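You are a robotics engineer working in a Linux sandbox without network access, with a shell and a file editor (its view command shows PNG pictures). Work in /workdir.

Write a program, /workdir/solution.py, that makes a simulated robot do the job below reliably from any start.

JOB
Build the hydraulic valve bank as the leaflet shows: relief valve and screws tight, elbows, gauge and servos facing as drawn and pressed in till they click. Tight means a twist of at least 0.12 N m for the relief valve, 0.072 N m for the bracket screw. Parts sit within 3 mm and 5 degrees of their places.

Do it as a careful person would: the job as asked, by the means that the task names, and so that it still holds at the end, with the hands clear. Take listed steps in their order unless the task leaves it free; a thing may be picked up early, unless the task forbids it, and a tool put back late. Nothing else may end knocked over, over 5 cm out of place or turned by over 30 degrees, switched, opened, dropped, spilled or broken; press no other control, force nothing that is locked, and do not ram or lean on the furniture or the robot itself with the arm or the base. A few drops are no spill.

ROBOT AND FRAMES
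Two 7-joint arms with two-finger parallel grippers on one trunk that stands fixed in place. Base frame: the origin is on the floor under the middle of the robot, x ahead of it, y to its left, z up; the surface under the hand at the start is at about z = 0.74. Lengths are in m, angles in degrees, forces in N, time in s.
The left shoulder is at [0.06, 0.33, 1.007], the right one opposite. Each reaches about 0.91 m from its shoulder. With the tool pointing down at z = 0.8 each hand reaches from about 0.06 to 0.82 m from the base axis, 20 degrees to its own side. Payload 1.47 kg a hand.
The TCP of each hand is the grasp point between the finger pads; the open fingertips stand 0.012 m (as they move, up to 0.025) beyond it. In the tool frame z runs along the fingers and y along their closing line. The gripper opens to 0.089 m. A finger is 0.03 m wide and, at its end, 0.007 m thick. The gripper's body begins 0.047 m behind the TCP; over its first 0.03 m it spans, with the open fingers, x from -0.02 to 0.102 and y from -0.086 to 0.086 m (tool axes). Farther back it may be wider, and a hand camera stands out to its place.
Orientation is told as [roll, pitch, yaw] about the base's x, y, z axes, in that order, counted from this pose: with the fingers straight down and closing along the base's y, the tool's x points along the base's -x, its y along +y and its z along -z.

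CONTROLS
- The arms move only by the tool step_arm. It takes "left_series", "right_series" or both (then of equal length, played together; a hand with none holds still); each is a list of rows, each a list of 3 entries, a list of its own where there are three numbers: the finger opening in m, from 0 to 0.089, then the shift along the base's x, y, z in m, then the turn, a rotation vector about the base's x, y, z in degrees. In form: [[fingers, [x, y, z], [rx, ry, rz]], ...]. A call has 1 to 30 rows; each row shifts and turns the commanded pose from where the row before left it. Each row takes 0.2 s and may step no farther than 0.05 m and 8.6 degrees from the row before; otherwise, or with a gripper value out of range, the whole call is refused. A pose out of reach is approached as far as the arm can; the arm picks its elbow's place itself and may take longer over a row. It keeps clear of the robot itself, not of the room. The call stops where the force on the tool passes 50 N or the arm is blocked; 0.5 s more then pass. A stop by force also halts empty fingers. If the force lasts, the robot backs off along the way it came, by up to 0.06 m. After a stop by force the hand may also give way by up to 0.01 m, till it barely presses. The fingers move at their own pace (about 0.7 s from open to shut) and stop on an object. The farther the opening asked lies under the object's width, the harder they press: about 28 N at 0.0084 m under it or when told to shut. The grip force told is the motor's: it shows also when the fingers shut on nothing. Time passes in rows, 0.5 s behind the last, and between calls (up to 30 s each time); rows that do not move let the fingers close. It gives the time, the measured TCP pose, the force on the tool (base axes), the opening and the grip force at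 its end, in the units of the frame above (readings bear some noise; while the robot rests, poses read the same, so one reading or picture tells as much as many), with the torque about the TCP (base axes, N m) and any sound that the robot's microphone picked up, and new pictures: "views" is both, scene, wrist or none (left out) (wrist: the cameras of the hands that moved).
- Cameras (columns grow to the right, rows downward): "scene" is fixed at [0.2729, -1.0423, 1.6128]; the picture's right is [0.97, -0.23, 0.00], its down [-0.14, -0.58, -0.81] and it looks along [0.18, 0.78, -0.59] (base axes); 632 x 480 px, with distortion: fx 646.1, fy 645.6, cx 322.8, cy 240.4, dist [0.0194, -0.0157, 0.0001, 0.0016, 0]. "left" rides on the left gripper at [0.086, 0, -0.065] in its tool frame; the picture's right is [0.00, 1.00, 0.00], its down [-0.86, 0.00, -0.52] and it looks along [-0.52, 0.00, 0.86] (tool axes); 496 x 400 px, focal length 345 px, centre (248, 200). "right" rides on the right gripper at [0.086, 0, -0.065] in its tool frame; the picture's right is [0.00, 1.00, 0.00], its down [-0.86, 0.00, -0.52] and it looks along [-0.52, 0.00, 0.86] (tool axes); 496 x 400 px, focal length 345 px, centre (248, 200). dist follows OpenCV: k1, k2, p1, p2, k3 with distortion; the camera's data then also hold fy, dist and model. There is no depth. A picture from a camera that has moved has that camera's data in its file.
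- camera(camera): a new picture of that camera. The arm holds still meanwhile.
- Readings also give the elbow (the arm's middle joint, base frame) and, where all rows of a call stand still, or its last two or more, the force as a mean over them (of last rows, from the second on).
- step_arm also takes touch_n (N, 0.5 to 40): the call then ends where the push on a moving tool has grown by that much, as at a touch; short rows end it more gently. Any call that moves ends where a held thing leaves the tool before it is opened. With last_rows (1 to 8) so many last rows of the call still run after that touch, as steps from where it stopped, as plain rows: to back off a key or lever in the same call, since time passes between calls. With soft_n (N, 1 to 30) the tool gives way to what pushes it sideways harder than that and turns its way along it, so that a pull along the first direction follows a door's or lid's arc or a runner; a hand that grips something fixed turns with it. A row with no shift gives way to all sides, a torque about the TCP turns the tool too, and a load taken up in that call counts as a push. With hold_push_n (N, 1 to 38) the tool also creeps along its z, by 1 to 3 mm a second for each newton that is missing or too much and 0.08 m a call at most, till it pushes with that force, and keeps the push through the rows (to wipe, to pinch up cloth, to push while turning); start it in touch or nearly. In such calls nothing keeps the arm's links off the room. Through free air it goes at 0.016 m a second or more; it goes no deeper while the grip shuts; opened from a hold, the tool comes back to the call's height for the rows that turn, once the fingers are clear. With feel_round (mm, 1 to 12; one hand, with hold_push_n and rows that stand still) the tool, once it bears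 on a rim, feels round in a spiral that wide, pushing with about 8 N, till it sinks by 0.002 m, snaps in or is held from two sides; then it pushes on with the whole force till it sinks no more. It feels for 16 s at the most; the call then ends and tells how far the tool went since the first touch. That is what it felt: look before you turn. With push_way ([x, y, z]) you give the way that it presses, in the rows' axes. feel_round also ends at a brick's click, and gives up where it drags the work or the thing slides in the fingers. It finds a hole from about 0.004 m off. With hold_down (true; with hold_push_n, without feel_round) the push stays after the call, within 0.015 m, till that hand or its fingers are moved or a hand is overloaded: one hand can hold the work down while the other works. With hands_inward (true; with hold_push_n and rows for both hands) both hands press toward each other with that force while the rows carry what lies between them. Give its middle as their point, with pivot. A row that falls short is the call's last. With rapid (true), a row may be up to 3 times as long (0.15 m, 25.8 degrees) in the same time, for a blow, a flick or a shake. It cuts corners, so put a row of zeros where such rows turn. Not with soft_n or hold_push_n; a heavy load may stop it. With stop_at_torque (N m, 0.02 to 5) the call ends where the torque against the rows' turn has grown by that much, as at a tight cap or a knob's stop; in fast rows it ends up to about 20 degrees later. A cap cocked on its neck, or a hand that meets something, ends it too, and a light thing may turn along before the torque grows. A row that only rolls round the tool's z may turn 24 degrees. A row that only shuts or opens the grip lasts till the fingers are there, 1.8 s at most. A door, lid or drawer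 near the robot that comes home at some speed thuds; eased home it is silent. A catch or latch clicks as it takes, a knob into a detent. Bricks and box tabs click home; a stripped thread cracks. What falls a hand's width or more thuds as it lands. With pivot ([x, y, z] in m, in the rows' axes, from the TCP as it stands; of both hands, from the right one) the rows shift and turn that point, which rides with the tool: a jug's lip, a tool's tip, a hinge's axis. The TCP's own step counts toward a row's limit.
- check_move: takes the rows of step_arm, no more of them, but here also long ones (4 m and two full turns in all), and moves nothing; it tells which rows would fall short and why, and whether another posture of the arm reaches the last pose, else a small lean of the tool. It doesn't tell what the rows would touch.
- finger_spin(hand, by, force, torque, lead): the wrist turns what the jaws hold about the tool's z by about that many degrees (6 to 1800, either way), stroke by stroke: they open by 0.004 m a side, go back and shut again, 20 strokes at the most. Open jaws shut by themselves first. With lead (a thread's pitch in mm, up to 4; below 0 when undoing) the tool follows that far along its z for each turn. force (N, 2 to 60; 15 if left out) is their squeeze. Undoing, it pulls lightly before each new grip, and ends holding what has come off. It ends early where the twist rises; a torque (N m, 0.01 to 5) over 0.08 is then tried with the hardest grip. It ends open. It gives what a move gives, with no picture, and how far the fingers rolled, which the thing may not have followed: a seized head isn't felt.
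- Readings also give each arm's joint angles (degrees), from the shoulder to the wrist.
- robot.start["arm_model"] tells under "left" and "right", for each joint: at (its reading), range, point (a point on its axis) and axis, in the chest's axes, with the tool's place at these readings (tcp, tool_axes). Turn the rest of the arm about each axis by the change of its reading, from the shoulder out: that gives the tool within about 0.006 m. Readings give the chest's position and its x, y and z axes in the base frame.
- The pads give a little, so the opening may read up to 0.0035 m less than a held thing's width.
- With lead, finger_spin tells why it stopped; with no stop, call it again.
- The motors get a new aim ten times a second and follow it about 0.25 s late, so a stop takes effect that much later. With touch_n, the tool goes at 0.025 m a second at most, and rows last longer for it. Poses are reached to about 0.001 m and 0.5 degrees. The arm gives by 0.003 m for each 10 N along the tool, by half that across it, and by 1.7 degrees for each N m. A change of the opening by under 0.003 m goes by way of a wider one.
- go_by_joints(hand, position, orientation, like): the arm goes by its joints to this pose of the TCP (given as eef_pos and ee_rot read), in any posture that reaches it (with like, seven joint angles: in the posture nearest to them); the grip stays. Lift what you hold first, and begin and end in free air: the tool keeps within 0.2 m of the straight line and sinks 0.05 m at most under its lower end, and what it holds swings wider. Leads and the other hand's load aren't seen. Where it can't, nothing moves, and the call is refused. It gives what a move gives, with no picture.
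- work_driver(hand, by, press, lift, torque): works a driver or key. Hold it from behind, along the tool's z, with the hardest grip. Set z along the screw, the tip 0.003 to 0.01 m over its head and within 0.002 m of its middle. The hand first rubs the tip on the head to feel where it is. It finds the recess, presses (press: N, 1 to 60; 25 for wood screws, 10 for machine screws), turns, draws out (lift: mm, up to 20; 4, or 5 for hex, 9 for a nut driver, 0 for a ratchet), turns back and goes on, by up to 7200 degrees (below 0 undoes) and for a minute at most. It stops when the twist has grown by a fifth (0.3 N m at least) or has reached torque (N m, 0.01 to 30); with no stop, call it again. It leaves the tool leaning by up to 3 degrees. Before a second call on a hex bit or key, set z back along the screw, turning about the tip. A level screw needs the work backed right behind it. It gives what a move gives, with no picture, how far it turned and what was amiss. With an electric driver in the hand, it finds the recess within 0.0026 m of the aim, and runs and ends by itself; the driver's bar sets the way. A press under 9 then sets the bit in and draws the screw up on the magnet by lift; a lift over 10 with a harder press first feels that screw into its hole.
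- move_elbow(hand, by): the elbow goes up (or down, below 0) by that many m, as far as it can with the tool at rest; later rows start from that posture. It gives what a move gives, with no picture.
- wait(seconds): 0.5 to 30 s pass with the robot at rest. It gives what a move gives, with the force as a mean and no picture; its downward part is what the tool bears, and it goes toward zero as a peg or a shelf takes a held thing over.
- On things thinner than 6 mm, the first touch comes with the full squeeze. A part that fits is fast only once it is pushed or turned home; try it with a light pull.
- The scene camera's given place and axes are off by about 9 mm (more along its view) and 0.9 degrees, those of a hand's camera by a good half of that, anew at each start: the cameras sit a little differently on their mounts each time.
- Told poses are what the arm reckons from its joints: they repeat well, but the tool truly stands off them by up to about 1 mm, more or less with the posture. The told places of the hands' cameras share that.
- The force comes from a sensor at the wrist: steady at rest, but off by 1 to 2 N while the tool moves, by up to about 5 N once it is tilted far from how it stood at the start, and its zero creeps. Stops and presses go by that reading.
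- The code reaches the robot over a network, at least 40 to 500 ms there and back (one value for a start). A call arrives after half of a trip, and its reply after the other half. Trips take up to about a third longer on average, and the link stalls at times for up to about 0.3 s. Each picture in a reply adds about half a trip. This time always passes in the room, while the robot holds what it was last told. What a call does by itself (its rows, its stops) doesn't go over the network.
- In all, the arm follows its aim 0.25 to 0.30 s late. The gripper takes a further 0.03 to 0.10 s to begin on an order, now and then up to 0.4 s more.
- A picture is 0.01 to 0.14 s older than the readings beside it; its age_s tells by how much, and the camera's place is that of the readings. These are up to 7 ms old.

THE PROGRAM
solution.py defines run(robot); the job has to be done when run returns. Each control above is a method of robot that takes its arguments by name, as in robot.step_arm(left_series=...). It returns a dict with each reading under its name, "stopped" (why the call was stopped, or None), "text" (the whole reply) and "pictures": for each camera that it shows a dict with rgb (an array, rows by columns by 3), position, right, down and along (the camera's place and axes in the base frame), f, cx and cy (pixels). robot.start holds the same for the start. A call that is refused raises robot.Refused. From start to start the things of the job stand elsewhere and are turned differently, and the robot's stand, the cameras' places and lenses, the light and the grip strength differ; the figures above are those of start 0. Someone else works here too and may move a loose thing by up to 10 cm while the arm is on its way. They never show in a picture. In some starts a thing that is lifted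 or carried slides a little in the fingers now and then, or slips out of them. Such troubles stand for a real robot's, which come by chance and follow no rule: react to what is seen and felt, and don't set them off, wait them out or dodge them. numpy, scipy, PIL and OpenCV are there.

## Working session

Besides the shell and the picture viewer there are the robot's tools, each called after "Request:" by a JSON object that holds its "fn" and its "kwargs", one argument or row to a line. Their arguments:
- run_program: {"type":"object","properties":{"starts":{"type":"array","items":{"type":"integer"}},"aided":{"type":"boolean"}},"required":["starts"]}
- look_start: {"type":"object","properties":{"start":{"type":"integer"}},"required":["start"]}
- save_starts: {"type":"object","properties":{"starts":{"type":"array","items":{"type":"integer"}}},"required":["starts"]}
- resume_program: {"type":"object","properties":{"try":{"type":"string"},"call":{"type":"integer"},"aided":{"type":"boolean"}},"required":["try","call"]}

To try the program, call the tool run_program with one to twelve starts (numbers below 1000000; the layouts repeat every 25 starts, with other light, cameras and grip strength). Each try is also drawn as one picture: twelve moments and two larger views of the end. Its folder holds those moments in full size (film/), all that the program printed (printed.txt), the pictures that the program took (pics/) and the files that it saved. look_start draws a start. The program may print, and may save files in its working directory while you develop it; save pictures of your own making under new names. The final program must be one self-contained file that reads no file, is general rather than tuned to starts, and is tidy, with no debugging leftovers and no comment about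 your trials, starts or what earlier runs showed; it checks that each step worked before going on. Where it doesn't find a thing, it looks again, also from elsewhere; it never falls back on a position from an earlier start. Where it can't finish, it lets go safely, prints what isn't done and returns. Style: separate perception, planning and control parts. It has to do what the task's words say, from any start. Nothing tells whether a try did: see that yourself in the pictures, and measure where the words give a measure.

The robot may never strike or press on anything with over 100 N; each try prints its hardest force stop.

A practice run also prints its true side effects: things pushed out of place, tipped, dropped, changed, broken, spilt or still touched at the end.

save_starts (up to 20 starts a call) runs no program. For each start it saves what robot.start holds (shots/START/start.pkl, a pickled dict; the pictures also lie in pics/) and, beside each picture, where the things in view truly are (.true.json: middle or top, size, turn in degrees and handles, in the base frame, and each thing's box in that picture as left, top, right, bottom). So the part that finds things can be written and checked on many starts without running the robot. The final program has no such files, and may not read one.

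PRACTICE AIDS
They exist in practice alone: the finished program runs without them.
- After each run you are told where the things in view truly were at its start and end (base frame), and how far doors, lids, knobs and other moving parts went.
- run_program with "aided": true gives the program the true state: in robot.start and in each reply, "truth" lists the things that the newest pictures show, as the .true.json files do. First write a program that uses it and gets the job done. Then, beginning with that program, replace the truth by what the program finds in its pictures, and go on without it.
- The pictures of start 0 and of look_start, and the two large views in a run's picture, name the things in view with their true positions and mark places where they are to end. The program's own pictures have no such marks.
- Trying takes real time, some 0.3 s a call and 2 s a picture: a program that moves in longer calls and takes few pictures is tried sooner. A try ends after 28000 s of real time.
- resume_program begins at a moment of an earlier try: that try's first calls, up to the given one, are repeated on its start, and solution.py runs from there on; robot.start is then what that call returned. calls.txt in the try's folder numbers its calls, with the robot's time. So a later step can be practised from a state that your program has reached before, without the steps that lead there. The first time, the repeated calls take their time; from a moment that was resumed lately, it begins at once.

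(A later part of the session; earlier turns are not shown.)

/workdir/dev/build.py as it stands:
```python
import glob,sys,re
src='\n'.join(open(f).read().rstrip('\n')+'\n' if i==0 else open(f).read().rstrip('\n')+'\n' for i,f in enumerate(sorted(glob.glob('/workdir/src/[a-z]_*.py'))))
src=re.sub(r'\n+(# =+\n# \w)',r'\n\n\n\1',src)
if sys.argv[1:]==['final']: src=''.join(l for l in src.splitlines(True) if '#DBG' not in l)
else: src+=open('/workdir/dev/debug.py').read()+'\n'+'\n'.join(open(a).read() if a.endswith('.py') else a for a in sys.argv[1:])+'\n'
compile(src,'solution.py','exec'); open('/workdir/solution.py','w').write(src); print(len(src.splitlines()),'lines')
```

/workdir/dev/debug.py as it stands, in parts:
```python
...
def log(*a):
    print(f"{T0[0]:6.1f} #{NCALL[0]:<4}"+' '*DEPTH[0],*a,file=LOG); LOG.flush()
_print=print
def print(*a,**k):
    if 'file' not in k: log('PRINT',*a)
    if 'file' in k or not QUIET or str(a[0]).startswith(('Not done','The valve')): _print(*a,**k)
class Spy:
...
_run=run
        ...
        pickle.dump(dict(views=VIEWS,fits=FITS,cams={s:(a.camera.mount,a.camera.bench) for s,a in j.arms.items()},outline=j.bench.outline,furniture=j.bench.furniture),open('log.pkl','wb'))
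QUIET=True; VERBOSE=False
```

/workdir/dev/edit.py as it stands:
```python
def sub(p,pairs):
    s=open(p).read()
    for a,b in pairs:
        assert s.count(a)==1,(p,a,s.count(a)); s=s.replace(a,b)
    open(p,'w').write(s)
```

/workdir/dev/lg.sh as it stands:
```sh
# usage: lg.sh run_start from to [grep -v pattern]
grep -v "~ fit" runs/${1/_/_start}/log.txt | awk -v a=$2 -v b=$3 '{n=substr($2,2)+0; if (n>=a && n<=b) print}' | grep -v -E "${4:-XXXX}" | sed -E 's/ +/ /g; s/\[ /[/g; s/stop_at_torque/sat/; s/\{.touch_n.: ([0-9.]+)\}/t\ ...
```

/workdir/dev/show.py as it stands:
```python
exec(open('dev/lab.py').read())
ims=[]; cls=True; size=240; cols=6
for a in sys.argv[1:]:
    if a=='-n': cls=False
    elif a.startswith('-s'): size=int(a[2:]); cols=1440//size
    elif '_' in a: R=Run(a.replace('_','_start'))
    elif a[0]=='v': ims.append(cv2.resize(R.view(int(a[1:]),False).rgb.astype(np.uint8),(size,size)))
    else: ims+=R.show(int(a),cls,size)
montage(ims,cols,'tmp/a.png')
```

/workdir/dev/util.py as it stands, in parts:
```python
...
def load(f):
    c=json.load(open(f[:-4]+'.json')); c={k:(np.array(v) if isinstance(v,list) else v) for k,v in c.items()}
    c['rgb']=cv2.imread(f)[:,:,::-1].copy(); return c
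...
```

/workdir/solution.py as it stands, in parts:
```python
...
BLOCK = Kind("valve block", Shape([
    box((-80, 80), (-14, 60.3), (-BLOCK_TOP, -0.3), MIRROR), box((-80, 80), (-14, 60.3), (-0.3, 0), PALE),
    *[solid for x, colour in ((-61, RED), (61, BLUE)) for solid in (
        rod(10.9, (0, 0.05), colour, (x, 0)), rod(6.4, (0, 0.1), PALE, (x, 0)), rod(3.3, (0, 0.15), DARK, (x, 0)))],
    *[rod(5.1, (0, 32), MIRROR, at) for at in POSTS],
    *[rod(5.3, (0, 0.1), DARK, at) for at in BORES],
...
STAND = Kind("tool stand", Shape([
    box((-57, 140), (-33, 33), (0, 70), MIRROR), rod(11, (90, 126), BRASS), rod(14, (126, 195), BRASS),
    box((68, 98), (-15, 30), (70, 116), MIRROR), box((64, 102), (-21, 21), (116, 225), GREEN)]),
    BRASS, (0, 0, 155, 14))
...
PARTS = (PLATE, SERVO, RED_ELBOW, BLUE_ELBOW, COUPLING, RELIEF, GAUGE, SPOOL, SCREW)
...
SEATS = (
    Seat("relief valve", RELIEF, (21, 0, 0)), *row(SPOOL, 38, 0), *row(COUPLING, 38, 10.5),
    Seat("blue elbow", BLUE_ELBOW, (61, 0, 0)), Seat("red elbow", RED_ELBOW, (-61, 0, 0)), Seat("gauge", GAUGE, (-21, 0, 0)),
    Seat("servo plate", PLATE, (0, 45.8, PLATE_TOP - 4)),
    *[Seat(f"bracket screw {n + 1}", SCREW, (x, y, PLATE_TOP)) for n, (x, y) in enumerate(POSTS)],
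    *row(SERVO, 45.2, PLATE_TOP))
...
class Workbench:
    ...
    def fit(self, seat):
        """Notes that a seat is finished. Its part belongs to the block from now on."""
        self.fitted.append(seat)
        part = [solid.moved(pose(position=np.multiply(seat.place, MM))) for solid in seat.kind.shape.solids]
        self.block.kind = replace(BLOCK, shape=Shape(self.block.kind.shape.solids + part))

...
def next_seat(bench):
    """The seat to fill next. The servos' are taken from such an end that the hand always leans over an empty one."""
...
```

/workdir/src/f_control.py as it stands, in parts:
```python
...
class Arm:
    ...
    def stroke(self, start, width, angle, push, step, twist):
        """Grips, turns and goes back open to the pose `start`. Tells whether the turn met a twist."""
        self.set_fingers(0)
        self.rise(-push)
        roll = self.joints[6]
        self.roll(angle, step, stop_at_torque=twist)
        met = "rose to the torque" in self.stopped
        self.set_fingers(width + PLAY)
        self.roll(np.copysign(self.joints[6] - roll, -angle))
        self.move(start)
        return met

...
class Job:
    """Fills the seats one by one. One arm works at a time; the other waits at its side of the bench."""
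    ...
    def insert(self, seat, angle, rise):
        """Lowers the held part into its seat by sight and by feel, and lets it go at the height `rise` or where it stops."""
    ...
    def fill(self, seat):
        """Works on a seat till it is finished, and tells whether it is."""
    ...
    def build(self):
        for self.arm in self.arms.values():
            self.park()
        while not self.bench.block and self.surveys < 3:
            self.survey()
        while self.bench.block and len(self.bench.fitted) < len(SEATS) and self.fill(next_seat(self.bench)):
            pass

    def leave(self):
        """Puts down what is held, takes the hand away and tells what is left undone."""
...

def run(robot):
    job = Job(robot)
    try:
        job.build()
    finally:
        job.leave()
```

```bash
cd /workdir && cat >> dev/debug.py <<'E'
# ---- checkpoints
import io, zlib, base64
STATES={}; RESUME=None
SHARED={f'k{i}':k for i,k in enumerate(PARTS+(BLOCK,STAND))}|{f's{i}':s for i,s in enumerate(SEATS)}
CLASSES={c.__name__:c for c in (Thing,Hold,Camera,Workbench,Arm,Chain,Kind,Shape,Solid,Job)}
class Pk(pickle.Pickler):
    def persistent_id(s,o):
        if isinstance(o,Spy): return 'robot'
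        if isinstance(o,Kind) and o.name=='valve block': return 'k9'
        if isinstance(o,type) and o.__name__ in CLASSES: return 'c'+o.__name__
        if isinstance(o,(Kind,Seat)): return next(n for n,x in SHARED.items() if x is o)
def freeze(job):
    b=io.BytesIO(); Pk(b,2).dump(job); return zlib.compress(b.getvalue())
def thaw(data,robot):
    class Un(pickle.Unpickler):
        def persistent_load(s,n): return robot if n=='robot' else CLASSES[n[1:]] if n[0]=='c' else SHARED[n]
    job=Un(io.BytesIO(zlib.decompress(data))).load(); done,job.bench.fitted=job.bench.fitted,[]
    for seat in done: job.bench.fit(seat)
    return job
_step=Job.step
def step(self,seat):
    try: STATES[NCALL[0]]=freeze(self)
    except Exception as e: log('nofreeze',repr(e)[:100])
    _step(self,seat)
Job.step=step
def run(robot):
    global run
    spy=Spy(robot)
    try:
        if RESUME:
            NCALL[0]=RESUME[0]; job=JOB[0]=thaw(base64.b85decode(RESUME[1]),spy)
            try: resumed(job)
            finally: job.leave()
        else: _run(spy)
    except Exception: log(traceback.format_exc()); _print(traceback.format_exc()[-600:])
    finally:
        j=JOB[0]; log('END real',time.time()-R0,'cpu',time.process_time())
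        pickle.dump(dict(views=VIEWS,fits=FITS,states=STATES,cams={s:(a.camera.mount,a.camera.bench) for s,a in j.arms.items()},outline=j.bench.outline,furniture=j.bench.furniture),open('log.pkl','wb'))
UNTIL=16
def resumed(job):
    while len(job.bench.fitted)<UNTIL and job.fill(next_seat(job.bench)): pass
E
python - <<'E'
import sys; sys.path.insert(0,'dev')
from edit import sub
s=open('dev/debug.py').read()
a=s.index("def run(robot):\n    try: _run(Spy"); b=s.index("QUIET=True")
s=s[:a]+s[b:]; s=s.replace("    global run\n","")
open('dev/debug.py','w').write(s)
sub('src/f_control.py',[('met = "rose to the torque" in self.stopped','met = "torque grew" in self.stopped')])
E
cat > dev/resume.py <<'E'
# python dev/resume.py 025_7 CALL [extra lines]  -> builds solution.py resuming at the last checkpoint <= CALL
import sys,pickle,base64,subprocess
D=pickle.load(open(f"/workdir/runs/{sys.argv[1].replace('_','_start')}/log.pkl",'rb'))['states']
n=max(k for k in D if k<=int(sys.argv[2])); print('resume at call',n)
open('/workdir/tmp/state.py','w').write(f"RESUME=({n},{base64.b85encode(D[n])!r})\n")
subprocess.run([sys.executable,'/workdir/dev/build.py','/workdir/tmp/state.py']+sys.argv[3:])
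E
head -5 runs/024_start7/calls.txt; sed -n 80,86p runs/024_start7/calls.txt | cut -c1-150
python dev/build.py "MOST_STEPS=10" "VERBOSE=True"
```

```text
1 1.6 s step_arm
2 2.9 s step_arm
3 6.9 s go_by_joints
4 8.4 s step_arm
5 12.4 s go_by_joints
80 144.8 s camera
81 147.4 s step_arm
82 149.9 s step_arm
83 151.2 s step_arm
84 152.3 s step_arm
85 155.4 s step_arm
86 157.2 s step_arm
1964 lines
```

Request:
{"fn": "run_program", "kwargs": {
  "starts": [7,0,8],
  "aided": true
}}

```text
start 7: the program ran to its end; ended at 349 s after 136 calls; force stops 0; side effects: none; picture: runs/025_start7/film.png
truly, at the start (base frame, m): valve block middle [0.565, 0.037, 0.767], turned -95.0 degrees; valve spool middle [0.403, 0.204, 0.756], turned 148.0 degrees; shaft coupling middle [0.477, 0.338, 0.748], turned -123.0 degrees; valve spool middle [0.689, 0.164, 0.756], turned 96.0 degrees; shaft coupling middle [0.464, 0.071, 0.748], turned 30.0 degrees; valve spool middle [0.436, -0.098, 0.756], turned 9.0 degrees; shaft coupling middle [0.683, 0.096, 0.748], turned -103.0 degrees; servo plate middle [0.673, -0.02, 0.754], turned -95.0 degrees; valve servo middle [0.55, 0.355, 0.747], turned -163.0 degrees; valve servo middle [0.475, -0.026, 0.747], turned 174.0 degrees; valve servo middle [0.734, 0.329, 0.747], turned 15.0 degrees; red elbow middle [0.493, -0.089, 0.746], turned -98.0 degrees; blue elbow middle [0.419, -0.038, 0.746], turned 22.0 degrees; pressure gauge middle [0.6, -0.111, 0.754], turned 98.0 degrees; relief valve middle [0.419, -0.304, 0.754], turned -90.0 degrees; bracket screw middle [0.754, 0.033, 0.748], turned 10.0 degrees
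truly, at the end (base frame, m): valve spool middle [0.403, 0.204, 0.756], turned 148.0 degrees; shaft coupling middle [0.477, 0.338, 0.748], turned -123.0 degrees; valve servo middle [0.55, 0.355, 0.747], turned -163.0 degrees; relief valve middle [0.733, -0.343, 0.754], turned -103.0 degrees; bracket screw middle [0.474, -0.333, 0.748], turned -27.0 degrees; quick coupler middle [0.471, -0.574, 0.756], turned -100.0 degrees; lifting magnet middle [0.47, -0.675, 0.762], turned -90.0 degrees; breaker attachment middle [0.597, -0.646, 0.756], turned -35.0 degrees
Not done: relief valve, spool 1, spool 2, spool 3, coupling 1, coupling 2, coupling 3, blue elbow, red elbow, gauge, servo plate, bracket screw 1, bracket screw 2, servo 1, servo 2, servo 3

start 0: the program ran to its end; ended at 568 s after 306 calls; force stops 0; side effects: none; picture: runs/025_start0/film.png
truly, at the start (base frame, m): valve block middle [0.564, -0.005, 0.767], turned -96.0 degrees; valve spool middle [0.537, 0.166, 0.756], turned 146.0 degrees; shaft coupling middle [0.725, 0.225, 0.748], turned -162.0 degrees; valve spool middle [0.475, 0.078, 0.756], turned 41.0 degrees; shaft coupling middle [0.476, 0.313, 0.748], turned 82.0 degrees; valve spool middle [0.441, -0.011, 0.756], turned -161.0 degrees; shaft coupling middle [0.729, 0.261, 0.748], turned -128.0 degrees; servo plate middle [0.67, -0.013, 0.754], turned -88.0 degrees; valve servo middle [0.538, 0.255, 0.747], turned 45.0 degrees; valve servo middle [0.608, 0.338, 0.747], turned -63.0 degrees; valve servo middle [0.651, 0.248, 0.758], turned -14.0 degrees; red elbow middle [0.409, -0.084, 0.746], turned 10.0 degrees; blue elbow middle [0.404, -0.342, 0.746], turned -90.0 degrees; pressure gauge middle [0.517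, -0.307, 0.754], turned 82.0 degrees; relief valve middle [0.413, -0.196, 0.754], turned -171.0 degrees; bracket screw middle [0.559, -0.317, 0.748], turned -111.0 degrees
truly, at the end (base frame, m): valve block middle [0.565, -0.005, 0.767], turned -97.0 degrees; valve spool middle [0.57, -0.042, 0.761], turned -28.0 degrees; shaft coupling middle [0.579, 0.029, 0.78], turned -82.0 degrees; shaft coupling middle [0.57, -0.042, 0.78], turned -93.0 degrees; shaft coupling middle [0.575, -0.006, 0.78], turned -45.0 degrees; servo plate middle [0.67, -0.013, 0.754], turned -88.0 degrees; valve servo middle [0.538, 0.255, 0.747], turned 45.0 degrees; valve servo middle [0.608, 0.338, 0.747], turned -63.0 degrees; valve servo middle [0.651, 0.248, 0.758], turned -14.0 degrees; blue elbow middle [0.442, 0.101, 0.746], turned -37.0 degrees; pressure gauge middle [0.517, -0.307, 0.754], turned 82.0 degrees; relief valve middle [0.534, -0.022, 0.767], turned -142.0 degrees; bracket screw middle [0.559, -0.317, 0.748], turned -111.0 degrees; quick coupler middle [0.471, -0.574, 0.756], turned -100.0 degrees; lifting magnet middle [0.47, -0.675, 0.762], turned -90.0 degrees; breaker attachment middle [0.597, -0.646, 0.756], turned -35.0 degrees
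Not done: blue elbow, red elbow, gauge, servo plate, bracket screw 1, bracket screw 2, servo 1, servo 2, servo 3

start 8: the program ran to its end; ended at 617 s after 329 calls; force stops 0; side effects: none; picture: runs/025_start8/film.png
truly, at the start (base frame, m): valve block middle [0.542, -0.022, 0.767], turned 79.0 degrees; valve spool middle [0.425, 0.173, 0.756], turned -62.0 degrees; shaft coupling middle [0.64, 0.064, 0.748], turned 59.0 degrees; valve spool middle [0.438, 0.302, 0.756], turned 144.0 degrees; shaft coupling middle [0.7, 0.199, 0.748], turned 38.0 degrees; valve spool middle [0.5, 0.308, 0.756], turned -103.0 degrees; shaft coupling middle [0.513, -0.147, 0.748], turned -100.0 degrees; servo plate middle [0.672, -0.044, 0.754], turned -92.0 degrees; valve servo middle [0.594, 0.336, 0.747], turned -113.0 degrees; valve servo middle [0.55, 0.179, 0.747], turned -46.0 degrees; valve servo middle [0.675, 0.278, 0.747], turned 107.0 degrees; red elbow middle [0.53, -0.294, 0.746], turned 170.0 degrees; blue elbow middle [0.694, -0.168, 0.746], turned 52.0 degrees; pressure gauge middle [0.41, -0.043, 0.754], turned 67.0 degrees; relief valve middle [0.436, -0.405, 0.754], turned 143.0 degrees; bracket screw middle [0.487, -0.38, 0.748], turned 177.0 degrees
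truly, at the end (base frame, m): valve block middle [0.534, -0.035, 0.767], turned 78.0 degrees; valve spool middle [0.518, -0.069, 0.761], turned -107.0 degrees; shaft coupling middle [0.526, -0.033, 0.78], turned -25.0 degrees; valve spool middle [0.532, 0.002, 0.761], turned 4.0 degrees; shaft coupling middle [0.532, 0.002, 0.78], turned 124.0 degrees; valve spool middle [0.525, -0.033, 0.761], turned 118.0 degrees; shaft coupling middle [0.518, -0.069, 0.78], turned -102.0 degrees; servo plate middle [0.672, -0.044, 0.754], turned -92.0 degrees; valve servo middle [0.594, 0.336, 0.747], turned -113.0 degrees; valve servo middle [0.675, 0.278, 0.747], turned 107.0 degrees; blue elbow middle [0.551, 0.253, 0.746], turned 173.0 degrees; pressure gauge middle [0.41, -0.043, 0.754], turned 67.0 degrees; relief valve middle [0.567, -0.021, 0.767], turned -55.0 degrees; bracket screw middle [0.487, -0.38, 0.748], turned 177.0 degrees; bracket screw middle [0.442, 0.016, 0.748], turned -9.0 degrees; quick coupler middle [0.471, -0.624, 0.756], turned -100.0 degrees
Not done: blue elbow, red elbow, gauge, servo plate, bracket screw 1, bracket screw 2, servo 1, servo 2, servo 3
```

```bash
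cd /workdir && bash dev/lg.sh 025_7 56 140 "moved|\. (step|go_b) +\["; echo; bash dev/lg.sh 025_0 1 400 "moved|travel|\. (step|go_b) +\[|~ follow|\. step .'touch_n': [46]|HELD kept" | grep -n "blue elbow" | head -3
```

```text
 85.7 #57 fill relief valve
 85.7 #57 pick relief valve m0.84 [420. -305.3 748. ] yaw-0.8 up[0 0 100] e[1. -1.3 0. ] tyaw-90.0 tilt0 relief valve
 85.7 #57 = grasp (left [420. -302.2 779.7] tilt10 q[54 60 8 60 -2 52 -32], hold w22 slant10 [-2.5 -0. 31.7]) [3s]
 85.7 #57 travel left [420.1 -294.4 854. ] tilt10 q[54 52 9 61 -2 59 -31] 0.0224
 115.9 #61 ~ follow 22 (v61) relief valve m0.86 [418.1 -306.1 748.1] yaw2.4 up[0 0 100] e[-0.9 -2.1 0.1] tyaw-90.0 tilt0
 120.0 #62 . step t6 [418. -303.1 795.1] f [0.4 0.5 0.5] tz-0.01 gap29.2 g0.0 j7 -27.5 
 122.5 #63 . step t4 [418.1 -303.1 780.2] f [0.6 0.2 0.3] tz-0.01 gap29.2 g0.0 j7 -27.5 
 127.1 #66 PRINT relief valve: the fingers did not shut squarely on the relief valve
 127.1 #66 examine relief valve m0.84 [418.1 -306.1 748.1] yaw2.4 up[0 0 100] e[-0.9 -2.1 0.1] tyaw-90.0 tilt0
 127.1 #66 travel left [418.1 -266.1 802. ] tilt31 q[47 42 12 95 29 20 -61] 0.06
 130.7 #69 travel left [418.1 -279.9 810.8] tilt16 q[51 48 9 78 3 41 -36] 0.06
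 133.2 #71 = search (relief valve m0.83 [465.1 -387.5 760.1] yaw176.8 up[0 0 -100] e[-1.9 -0.5 0.1] tyaw145.0 tilt180) 
 133.2 #71 examine relief valve m0.83 [465.1 -387.5 760.1] yaw176.8 up[0 0 -100] e[-1.9 -0.5 0.1] tyaw145.0 tilt180
 133.2 #71 travel left [465.1 -347.5 802. ] tilt31 q[53 62 6 60 22 35 -51] 0.06
 136.3 #73 travel left [465.1 -301.4 844. ] tilt56 q[41 47 17 85 82 22 -114] 0.06
 139.7 #75 = search (relief valve m0.83 [465.5 -388. 760.6] yaw-176.5 up[0 0 -100] e[-1.5 -1. 0.6] tyaw145.0 tilt180) 
 139.7 #75 pick relief valve m0.83 [465.5 -388. 760.6] yaw-176.5 up[0 0 -100] e[-1.5 -1. 0.6] tyaw145.0 tilt180 relief valve
 139.7 #75 = grasp (right [465.5 -387.9 765.6] tilt0 q[-8 12 0 142 0 27 -71], hold w22 slant180 [0. -0. 5.]) [19s]
 139.7 #75 travel right [465.6 -387.8 840.6] tilt0 q[-8 0 0 140 0 40 -71] 0.0224
 139.7 #75 park
 139.7 #75 travel left [369.6 594. 1049.9] tilt31 q[-38 -37 -3 148 -3 38 2] 0.06
 168.5 #80 ~ follow 27 (v80) relief valve m0.83 [467.2 -385. 760.7] yaw-175.3 up[0 -1 -100] e[0.2 1.9 0.7] tyaw145.0 tilt180
 172.6 #81 . step t6 [467.4 -385.3 781.7] f [0.1 0.1 0.5] tz0.0 gap29.6 g0.1 j7 -70.6 
 175.2 #82 . step t4 [467.1 -385. 765.4] f [0. 0.2 0.5] tz0.0 gap29.6 g0.1 j7 -70.3 
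 178.3 #85 ~ follow 28 (v85) relief valve m0.72 [466.5 -385.3 806.5] yaw-175.6 up[0 -2 -100] e[0.5 1.5 1.5] tyaw145.0 tilt179
 178.3 #85 HELD kept [0 -1 -100] e[0.5 1.6 1.5] tyaw145.0 tilt179
 178.3 #85 = seating None 
 178.3 #85 lay_down relief valve
 178.3 #85 = laying [598. -518. 760.] up[0 0 -100] [16s]
 178.3 #85 travel right [598. -518. 799.7] tilt0 q[-19 31 0 104 0 45 -34] 0.0224
 198.4 #87 . step t4 [597.5 -517.9 771.4] f [-0.1 0. 0.3] tz0.0 gap22.8 g27.9 j7 -34.6 
 200.4 #88 . step t2.5 [598.1 -517.3 765.7] f [0. 0. 0.5] tz0.0 gap22.8 g28.2 j7 -34.5 stopped in row 6: TOUCH
 203.4 #90 examine relief valve m0.00 [598. -518. 760.] yaw135.0 up[0 0 -100] e[132. -131. -45.] tyaw145.0 tilt179
 203.4 #90 travel right [571.8 -518. 810.6] tilt16 q[-23 20 3 125 14 21 -33] 0.06
 206.9 #93 travel right [602.7 -526.2 815.7] tilt0 q[-20 31 0 101 0 48 -140] 0.06
 210.9 #95 = search (relief valve m0.70 [597.2 -518.1 760. ] yaw179.8 up[0 -1 -100] e[0.2 0.9 0. ] tyaw95.0 tilt180) 
 210.9 #95 pick relief valve m0.70 [597.2 -518.1 760. ] yaw179.8 up[0 -1 -100] e[0.2 0.9 0. ] tyaw95.0 tilt180 relief valve
 210.9 #95 = grasp (right [597.1 -518. 766.5] tilt0 q[-19 34 0 105 0 41 41], hold w22 slant180 [0. 0. 6.5]) [19s]
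 210.9 #95 travel right [597. -517.7 841.5] tilt0 q[-19 27 0 103 0 50 41] 0.0224
 237.2 #98 ~ follow 30 (v98) relief valve m0.86 [597.3 -518.1 760.1] yaw178.0 up[0 -1 -100] e[0.3 0.8 0.1] tyaw95.0 tilt180
 241.2 #99 . step t6 [597. -517.6 782.4] f [-0.1 0.4 0.6] tz0.0 gap29.6 g0.1 j7 41.5 
 243.6 #100 . step t4 [596.9 -518.6 766.6] f [-0.1 0.2 0.4] tz0.0 gap29.6 g0.0 j7 42.1 
 244.7 #101 . step t4 [597.1 -517.9 766.8] f [-0.1 0.2 0.3] tz0.0 gap29.6 g0.1 j7 42.2 
 247.9 #104 ~ follow 31 (v104) relief valve m0.76 [597.5 -518.1 805.3] yaw178.4 up[1 0 -100] e[0.5 0.8 0.3] tyaw95.0 tilt180
 247.9 #104 HELD kept [0 -1 -100] e[0.5 0.8 0.2] tyaw95.0 tilt180
 247.9 #104 = seating None 
 247.9 #104 lay_down relief valve
 247.9 #104 = laying [666. -510. 760.] up[0 0 -100] [15s]
 247.9 #104 travel right [665.8 -510.1 801.7] tilt0 q[-17 42 0 85 0 53 -32] 0.0224
 267.7 #106 . step t4 [665.1 -509.8 772.1] f [0. 0.5 0.5] tz0.01 gap22.8 g28.4 j7 -31.3 
 269.9 #107 . step t2.5 [665.6 -509.9 766.8] f [0.4 0.1 0.7] tz0.0 gap22.8 g28.1 j7 -31.1 stopped in row 6: TOUCH
 272.9 #109 examine relief valve m0.00 [666. -510. 760.] yaw-105.0 up[0 0 -100] e[69. 9. -45.] tyaw95.0 tilt180
 272.9 #109 travel right [639.8 -510. 810.6] tilt16 q[-20 29 2 111 9 26 -26] 0.06
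 276.3 #112 travel right [617.1 -481.7 780.5] tilt56 q[-2 42 -2 132 27 -51 -1] 0.06
 283.4 #117 = search (relief valve m0.70 [665.6 -509.7 760.4] yaw-175.9 up[0 0 -100] e[0.6 1.3 0.4] tyaw172.0 tilt180) 
 283.4 #117 pick relief valve m0.70 [665.6 -509.7 760.4] yaw-175.9 up[0 0 -100] e[0.6 1.3 0.4] tyaw172.0 tilt180 relief valve
 283.4 #117 = grasp (right [665.5 -509.6 766.8] tilt0 q[-16 45 0 86 0 49 55], hold w22 slant180 [-0. -0. 6.5]) [18s]
 283.4 #117 travel right [665.5 -509.4 841.8] tilt0 q[-16 38 0 84 0 58 55] 0.0224
 308.0 #122 ~ follow 33 (v122) relief valve m0.85 [664.8 -511.1 760.5] yaw-175.8 up[0 0 -100] e[-0.2 -0.1 0.5] tyaw172.0 tilt180
 312.0 #123 . step t6 [665.2 -510.2 782.9] f [0. 0.2 0.3] tz0.0 gap29.6 g0.0 j7 53.4 
 314.7 #124 . step t4 [665.8 -511.6 766.6] f [0.3 0. 0.3] tz0.0 gap29.6 g0.1 j7 53.8 
 315.7 #125 . step t4 [664.4 -511. 766.7] f [0.4 0. 0.4] tz0.0 gap29.6 g0.1 j7 53.4 
 318.9 #128 ~ follow 34 (v128) relief valve m0.79 [664.7 -511.5 806.4] yaw-175.6 up[0 1 -100] e[0.7 0.6 1.4] tyaw171.0 tilt180
 318.9 #128 HELD kept [0 0 -100] e[0.8 0.5 1.3] tyaw171.0 tilt180
 318.9 #128 lay_down relief valve
 318.9 #128 = laying [734. -342. 760.] up[0 0 -100] [13s]
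 318.9 #128 travel right [733.8 -342. 801.2] tilt0 q[-1 51 0 68 0 61 -16] 0.0224
 337.4 #130 . step t4 [734.6 -342.5 773.3] f [0.3 0.3 0.5] tz0.0 gap22.8 g27.8 j7 -16.1 
 339.6 #131 . step t2.5 [733.8 -341.3 767. ] f [0.2 0.3 0.7] tz0.0 gap22.8 g28.1 j7 -15.7 stopped in row 7: TOUCH
 342.6 #133 park
 342.6 #133 travel right [369.6 -594. 1049.9] tilt31 q[-40 -37 0 148 0 38 0] 0.06
 348.9 #136 PRINT Not done: relief valve, spool 1, spool 2, spool 3, coupling 1, coupling 2, coupling 3, blue elbow, red elbow, gauge, servo plate, bracket screw 1, brack
 348.9 #136 END real 345.05656337738037 cpu 134.514981041

92: 448.0 #239 fill blue elbow
93: 448.0 #239 examine blue elbow m0.71 [411.5 -343.2 745.9] yaw109.4 up[0 -100 0] e[3.8 -2.5 4.5] tyaw-90.0 tilt90
94: 457.4 #245 = search (blue elbow m0.70 [409.5 -345.1 747.6] yaw110.3 up[5 -99 -9] e[1.5 -4.8 5.8] tyaw-90.0 tilt90) 
```

```bash
cd /workdir && W=260 bash dev/lg.sh 025_7 58 68 "moved"; W=260 bash dev/lg.sh 023_0 58 75 "moved"; ls runs/025_start7 runs/025_start7/film; sed -n 60,68p runs/025_start7/calls.txt
```

```text
 111.9 #58 . step [369.7 593.8 1050.1] f [0.2 -0.1 0.5] tz0.0 gap29.2 g0.0 j7 2.8 
 114.0 #59 . go_b [643.7 215.7 1025.4] f [0.3 -0.1 -0.4] tz0.0 gap29.2 g0.1 j7 -13.9 
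 115.9 #60 . go_b [420.7 -294.7 854.5] f [0. 0.3 0.1] tz0.02 gap29.2 g0.2 j7 -30.8 
 115.9 #61 ~ follow 22 (v61) relief valve m0.86 [418.1 -306.1 748.1] yaw2.4 up[0 0 100] e[-0.9 -2.1 0.1] tyaw-90.0 tilt0
 120.0 #62 . step t6 [418. -303.1 795.1] f [0.4 0.5 0.5] tz-0.01 gap29.2 g0.0 j7 -27.5 
 122.5 #63 . step t4 [418.1 -303.1 780.2] f [0.6 0.2 0.3] tz-0.01 gap29.2 g0.0 j7 -27.5 
 123.8 #64 . step [418.4 -302.6 780. ] f [0.2 0.4 0.1] tz0.0 gap0.0 g20.6 j7 -27.7 
 125.2 #65 . step [418.4 -302.7 780. ] f [0.3 0.3 0.2] tz-0.01 gap28.8 g0.0 j7 -27.7 
 127.1 #66 . step [418.2 -303. 824.7] f [0.2 0.3 0.4] tz0.0 gap28.8 g0.1 j7 -27.4 
 127.1 #66 PRINT relief valve: the fingers did not shut squarely on the relief valve
 127.1 #66 examine relief valve m0.84 [418.1 -306.1 748.1] yaw2.4 up[0 0 100] e[-0.9 -2.1 0.1] tyaw-90.0 tilt0
 127.1 #66 travel left [418.1 -266.1 802. ] tilt31 q[47 42 12 95 29 20 -61] 0.06
 128.9 #67 . step [418.5 -303.1 825.2] f [0.2 0.3 0.2] tz0.0 gap66.8 g0.0 j7 -27.4 
 130.7 #68 . go_b [417.9 -265.9 801.8] f [-0.2 0.8 -0.1] tz0.04 gap66.8 g0.0 j7 -60.6 
 108.5 #61 ~ follow 20 (v61) relief valve m0.88 [413.1 -195.7 747.8] yaw9.1 up[0 0 100] e[0.1 0.3 -0.2] tyaw-171.0 tilt0
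 113.1 #62 . step t6 [414.4 -197. 796. ] f [0.1 0. 0.2] tz0.0 gap29.6 g0.1 j7 142.7 
 115.8 #63 . step t4 [413.3 -195.6 778.9] f [0.3 -0.1 0.1] tz0.0 gap29.6 g0.1 j7 143.0 
 116.8 #64 . step t4 [413.3 -195.6 780.2] f [0.1 -0.3 0.2] tz0.01 gap29.6 g0.1 j7 143.0 
 121.3 #67 PRINT relief valve: the fingers did not shut squarely on the relief valve
 121.3 #67 examine relief valve m0.79 [413.1 -195.7 747.8] yaw9.1 up[0 0 100] e[0.1 0.3 -0.2] tyaw-171.0 tilt0
 121.3 #67 travel left [400. -218.4 810.4] tilt16 q[54 54 16 63 -27 76 134] 0.06
 124.5 #70 travel left [413.1 -186.2 815.5] tilt0 q[49 40 9 86 -7 54 -30] 0.06
 129.5 #72 = search (relief valve m0.71 [424.7 -149.2 746.2] yaw-101.9 up[90 0 43] e[0.8 0.1 -0.2] tyaw177.0 tilt63) 
 129.5 #72 examine relief valve m0.71 [424.7 -149.2 746.2] yaw-101.9 up[90 0 43] e[0.8 0.1 -0.2] tyaw177.0 tilt63
 129.5 #72 travel left [425.8 -117.6 805.4] tilt16 q[36 27 13 115 11 28 -52] 0.06
 132.6 #74 travel left [417.6 -148.6 810.5] tilt0 q[46 35 9 95 -6 50 87] 0.06
runs/025_start7:
calls.txt
film
film.png
log.pkl
log.txt
pics
printed.txt
solution.py

runs/025_start7/film:
00_0s.png
01_18s.png
02_33s.png
03_46s.png
04_62s.png
05_79s.png
06_120s.png
07_162s.png
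08_207s.png
09_246s.png
10_302s.png
11_349s.png
60 115.9 s go_by_joints
61 116.3 s camera
62 120.0 s step_arm
63 122.5 s step_arm
64 123.8 s step_arm
65 125.2 s step_arm
66 127.1 s step_arm
67 128.9 s step_arm
68 130.7 s go_by_joints
```

```bash
cd /workdir && bash dev/lg.sh 025_0 239 400 "moved|travel|\. (step|go_b) +\[|\. step .'touch_n': [46]"; grep -E "PRINT|feel_round|off|sat|torque" runs/025_start0/log.txt | head -40 | sed -E 's/ +/ /g' | cut -c1-200
```

```text
 448.0 #239 ~ follow 93 (v239) valve block m0.92 [537.3 -2. 761.7] yaw-97.1 up[0 0 100] e[0.6 -0.5] tyaw-97.0
 448.0 #239 ~ seated 94 (v239) coupling m0.86 [570.9 -42.7 771.4] yaw-96.0 up[3 0 100] e[0.9 -0.5 -0.4] tyaw-93.0 tilt0
 448.0 #239 off [0.3 0.4 -0.9]
 448.0 #239 = find_placed -1.171 
 448.0 #239 fill blue elbow
 448.0 #239 examine blue elbow m0.71 [411.5 -343.2 745.9] yaw109.4 up[0 -100 0] e[3.8 -2.5 4.5] tyaw-90.0 tilt90
 457.4 #245 = search (blue elbow m0.70 [409.5 -345.1 747.6] yaw110.3 up[5 -99 -9] e[1.5 -4.8 5.8] tyaw-90.0 tilt90) 
 457.4 #245 pick blue elbow m0.70 [409.5 -345.1 747.6] yaw110.3 up[5 -99 -9] e[1.5 -4.8 5.8] tyaw-90.0 tilt90 blue elbow
 457.4 #245 = grasp (right [409.1 -353.7 773.2] tilt20 q[-12 9 0 142 21 45 32], hold w30 slant98 [1.9 -4.7 26.5] ROUGH) [7s]
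 457.4 #245 park
 476.0 #251 ~ follow 96 (v251) blue elbow m0.64 [411.6 -345.8 747.5] yaw109.4 up[5 -100 -9] e[3.5 -5.4 5.7] tyaw-90.0 tilt90
 486.7 #256 ~ follow 97 (v256) blue elbow m0.22 [410.7 -346.3 791.8] yaw109.3 up[6 -99 -9] e[-0.3 -9. 5. ] tyaw172.0 tilt90
 486.7 #256 HELD kept [6 -99 -8] e[-0.3 -8.9 5.6] tyaw172.0 tilt90
 486.7 #256 = seating None 
 486.7 #256 lay_down blue elbow
 486.7 #256 = laying [465.8 -12.1 747.7] up[6 -99 -8] [6s]
 500.9 #259 . step t2.5 [472.6 -18. 773.1] f [-0.4 0.2 -0.1] tz0.02 gap18.0 g28.3 j7 37.9 stopped in row 6: TOUCH
 503.7 #261 examine blue elbow m0.00 [465.8 -12.1 747.7] yaw153.5 up[6 -99 -8] e[57.1 322.9 -39.1] tyaw172.0 tilt90
 511.9 #266 = search (blue elbow m0.78 [464.9 -6.2 744.6] yaw-134.3 up[-100 0 0] e[0.2 0.6 -1.4] tyaw-27.0 tilt90) 
 511.9 #266 pick blue elbow m0.78 [464.9 -6.2 744.6] yaw-134.3 up[-100 0 0] e[0.2 0.6 -1.4] tyaw-27.0 tilt90 blue elbow
 511.9 #266 = grasp (right [451. -30.8 765.5] tilt65 q[7 51 5 136 -56 -65 -8], hold w21 slant25 [-7.1 4.5 34.2]) [5s]
 528.1 #272 ~ follow 99 (v272) blue elbow m0.80 [465.6 -5.6 744.6] yaw-133.8 up[-100 0 1] e[1. 1.1 -1.4] tyaw-27.0 tilt90
 537.6 #277 ~ follow 100 (v277) blue elbow m0.60 [465.3 -5.7 788.6] yaw-114.7 up[-100 0 2] e[0.7 1.1 -2.3] tyaw172.0 tilt90
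 537.6 #277 HELD kept [-100 0 0] e[0.7 0.8 -1.7] tyaw172.0 tilt90
 537.6 #277 = seating (90, 0) 
 537.6 #277 insert blue elbow 90 0
 540.1 #278 PRINT blue elbow: there is no free way for the arm
 540.1 #278 = seating (90, 0) 
 540.1 #278 insert blue elbow 90 0
 540.1 #278 PRINT blue elbow: there is no free way for the arm
 540.1 #278 = seating (90, 0) 
 540.1 #278 insert blue elbow 90 0
 540.1 #278 PRINT blue elbow: there is no free way for the arm
 540.1 #278 = seating (90, 0) 
 540.1 #278 insert blue elbow 90 0
 540.1 #278 PRINT blue elbow: there is no free way for the arm
 540.1 #278 = seating (90, 0) 
 540.1 #278 insert blue elbow 90 0
 540.1 #278 PRINT blue elbow: there is no free way for the arm
 540.1 #278 lay_down blue elbow
 540.1 #278 = laying [449.1 103.8 745.9] up[-100 0 0] [6s]
 559.9 #281 . step t2.5 [430.3 81.9 765.5] f [-2.1 -0.1 1.6] tz-0.27 gap20.8 g28.5 j7 -13.8 stopped in row 6: TOUCH
 562.8 #283 park
 568.3 #286 PRINT Not done: blue elbow, red elbow, gauge, servo plate, bracket screw 1, bracket screw 2, servo 1, servo 2, servo 3
 568.3 #286 END real 509.8688094615936 cpu 95.419324544
 136.8 #77 off [-0.1 0.2 2.9]
 138.8 #79 off [-0.1 0.1 2.9]
 149.7 #84 . step {'stop_at_torque': 0.08} [534.5 -23.8 796.3] f [-0.6 0.3 2.5] tz0.02 gap22.8 g27.7 j7 -44.1 
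 161.6 #90 . step {'stop_at_torque': 0.08} [533.8 -23.9 796. ] f [-0.6 -2.1 2.1] tz0.01 gap22.8 g27.9 j7 -44.3 
 173.2 #96 . step {'stop_at_torque': 0.08} [534.3 -23.5 796.3] f [-0.5 0.8 2.8] tz0.03 gap22.8 g27.7 j7 -44.1 
 184.8 #102 . step {'stop_at_torque': 0.08} [534.2 -24.2 795.9] f [-0.9 -0.8 2.3] tz0.02 gap22.8 g28.1 j7 -44.1 
 196.3 #108 . step {'stop_at_torque': 0.08} [535.2 -24. 797.1] f [-1.8 -0.2 3.4] tz0.03 gap22.8 g28.1 j7 -44.0 
 207.0 #114 . step {'stop_at_torque': 0.08} [535. -23.9 796.8] f [0.6 0.1 0.5] tz-0.11 gap22.8 g28.2 j7 80.4 stopped in row 4 (left hand): the torque grew by the amount asked; the commanded pose is no
 214.8 #120 . step {'stop_at_torque': 0.16} [534.1 -23.4 797.1] f [0.5 0. 0.6] tz-0.16 gap22.8 g27.8 j7 130.8 stopped in row 3 (left hand): the torque grew by the amount asked; the commanded pose is n
 220.0 #125 off [-0. 0.2 -0.6]
 256.1 #143 . step {'hold_push_n': 8, 'feel_round': 4, 'push_way': [0, 0, -1]} [577.5 29.4 787.8] f [0.1 0.1 1. ] tz0.0 gap14.8 g27.8 j7 -77.0 the left tool went since the first touch: [-0.0011, 0.000
 259.1 #146 off [-0.2 -0.3 -0.4]
 294.9 #164 off [ 0.1 0.1 -0.7]
 329.5 #183 off [-0.2 0.1 -0.7]
 362.8 #202 off [ 0.1 0.2 -1.1]
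 394.2 #220 off [ 0.4 -0.2 0.3]
 444.7 #236 . step {'hold_push_n': 8, 'feel_round': 4, 'push_way': [0, 0, -1]} [571.3 -41.6 803.2] f [-0.9 0.6 7.3] tz0.02 gap14.8 g27.9 j7 135.6 the left tool went since the first touch: [0.0003, 0.0
 448.0 #239 off [ 0.3 0.4 -0.9]
 540.1 #278 PRINT blue elbow: there is no free way for the arm
 540.1 #278 PRINT blue elbow: there is no free way for the arm
 540.1 #278 PRINT blue elbow: there is no free way for the arm
 540.1 #278 PRINT blue elbow: there is no free way for the arm
 540.1 #278 PRINT blue elbow: there is no free way for the arm
 568.3 #286 PRINT Not done: blue elbow, red elbow, gauge, servo plate, bracket screw 1, bracket screw 2, servo 1, servo 2, servo 3
```

```bash
cd /workdir && grep "~ fit" runs/025_start0/log.txt | grep elbow | cut -c1-200; python dev/show.py 025_0 95 96 97 98 99 100; bash dev/lg.sh 025_8 255 400 "moved|travel|\. (step|go_b) +\[|\. step .'touch_n': [46]" | head -50
```

```text
  77.8 #57    ~ fit 7 (v16, v14) red elbow m0.74 [413.4 -77.4 746. ] yaw-167.6 up[   0 -100    0] e[5.2 2.7 4.5] tyaw10.0 tilt90
  77.8 #57    ~ fit 8 (v14) blue elbow m0.71 [ 411.5 -343.2  745.9] yaw109.4 up[   0 -100    0] e[ 3.8 -2.5  4.5] tyaw-90.0 tilt90
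 457.4 #245     ~ fit 95 (v243, v245) blue elbow m0.70 [ 409.5 -345.1  747.6] yaw110.3 up[  5 -99  -9] e[ 1.5 -4.8  5.8] tyaw-90.0 tilt90
 511.9 #266     ~ fit 98 (v266, v264) blue elbow m0.78 [464.9  -6.2 744.6] yaw-134.3 up[-100    0    0] e[ 0.2  0.6 -1.4] tyaw-27.0 tilt90
 493.3 #255 . step {'hold_push_n': 8, 'feel_round': 4, 'push_way': [0, 0, -1]} [531.8 2.2 800.6] f [2.4 -4.4 8.5] tz0.01 gap14.5 g24.8 j7 142.0 the left tool went since t
 496.3 #257 check coupling 3
 496.3 #258 ~ follow 93 (v258) valve block m0.89 [563.4 -41.4 760.9] yaw78.3 up[0 -1 100] e[1.5 -0.6] tyaw78.0
 496.3 #258 ~ seated 94 (v258) coupling m0.89 [532.9 1.5 770.6] yaw78.6 up[-1 -2 100] e[0.8 -0.5 -1.2] tyaw124.0 tilt0
 496.3 #258 off [-0.3 0.5 -0.5]
 496.3 #258 = find_placed -0.371 
 496.3 #258 fill blue elbow
 496.3 #258 examine blue elbow m0.59 [693.1 -162.5 752.4] yaw70.5 up[-3 96 27] e[3.9 3.7 3.2] tyaw52.0 tilt90
 506.6 #264 = search (blue elbow m0.84 [692.6 -162.5 745.8] yaw-84.1 up[-100 0 0] e[0.9 -0.1 -0.2] tyaw52.0 tilt90) 
 506.6 #264 pick blue elbow m0.84 [692.6 -162.5 745.8] yaw-84.1 up[-100 0 0] e[0.9 -0.1 -0.2] tyaw52.0 tilt90 blue elbow
 506.6 #264 = grasp (right [716.2 -175.4 766.3] tilt0 q[13 54 0 69 0 57 32], hold w21 slant90 [-26.5 -4.6 20.5]) [11s]
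 506.6 #264 park
 529.3 #271 ~ follow 97 (v271) blue elbow m0.79 [692.3 -163.3 745.8] yaw-35.9 up[-100 0 0] e[0.7 -0.9 -0.2] tyaw52.0 tilt90
 538.8 #277 ~ follow 98 (v277) blue elbow m0.45 [692. -162.8 791.1] yaw-7.4 up[-100 1 3] e[0.3 -0.4 -0.8] tyaw-40.0 tilt90
 538.8 #277 HELD kept [-100 1 1] e[0.4 -0.3 -1.1] tyaw-40.0 tilt90
 538.8 #277 = seating None 
 538.8 #277 lay_down blue elbow
 538.8 #277 = laying [549. 87. 745.9] up[-100 0 0] [6s]
 551.6 #280 . step t2.5 [553.3 113.7 766.2] f [0.6 0.2 0.5] tz-0.01 gap20.7 g25.0 j7 -47.2 stopped in row 6: TOUCH
 554.2 #282 examine blue elbow m0.00 [549. 87. 745.9] yaw90.0 up[-100 0 0] e[-140.4 259. -46.1] tyaw-40.0 tilt90
 563.7 #289 = search (blue elbow m0.82 [549.6 84.9 745.3] yaw45.1 up[-100 0 0] e[1.1 -1. -0.7] tyaw173.0 tilt90) 
 563.7 #289 pick blue elbow m0.82 [549.6 84.9 745.3] yaw45.1 up[-100 0 0] e[1.1 -1. -0.7] tyaw173.0 tilt90 blue elbow
 563.7 #289 = grasp (left [553.5 111.1 767.3] tilt60 q[-3 37 9 115 76 57 -146], hold w21 slant30 [-6. 4.6 33.6]) [6s]
 563.7 #289 park
 581.9 #295 ~ follow 101 (v295) blue elbow m0.82 [549.9 85.8 745.2] yaw71.9 up[-100 0 0] e[1.4 -0.1 -0.8] tyaw173.0 tilt90
 591.4 #301 ~ follow 102 (v301) blue elbow m0.75 [549.6 84.5 793.4] yaw115.0 up[-100 1 1] e[0.1 -0.4 1.5] tyaw-153.0 tilt90
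 591.4 #301 HELD SLID [-100 1 1] e[0.1 -0.4 1.5] tyaw-153.0 tilt90
 591.4 #301 = seating (150, 0.00275) 
 591.4 #301 insert blue elbow 150 0.00275
 593.3 #302 PRINT blue elbow: there is no free way for the arm
 593.3 #302 = seating (150, 0.00275) 
 593.3 #302 insert blue elbow 150 0.00275
 593.3 #302 PRINT blue elbow: there is no free way for the arm
 593.3 #302 = seating (150, 0.00275) 
 593.3 #302 insert blue elbow 150 0.00275
 593.3 #302 PRINT blue elbow: there is no free way for the arm
 593.3 #302 = seating (150, 0.00275) 
 593.3 #302 insert blue elbow 150 0.00275
 593.3 #302 PRINT blue elbow: there is no free way for the arm
 593.3 #302 = seating (150, 0.00275) 
 593.3 #302 insert blue elbow 150 0.00275
 593.3 #302 PRINT blue elbow: there is no free way for the arm
 593.3 #302 lay_down blue elbow
 593.3 #302 = laying [547. 249. 745.9] up[-100 0 0] [6s]
 609.3 #305 . step t2.5 [551.6 275.9 766.3] f [-0.3 0.3 0.3] tz0.06 gap20.7 g24.7 j7 -147.7 stopped in row 5: TOUCH
 611.9 #307 park
 617.0 #309 PRINT Not done: blue elbow, red elbow, gauge, servo plate, bracket screw 1, bracket screw 2, servo 1, servo 2, servo 3
 617.0 #309 END real 597.062793970108 cpu 103.555753547
```

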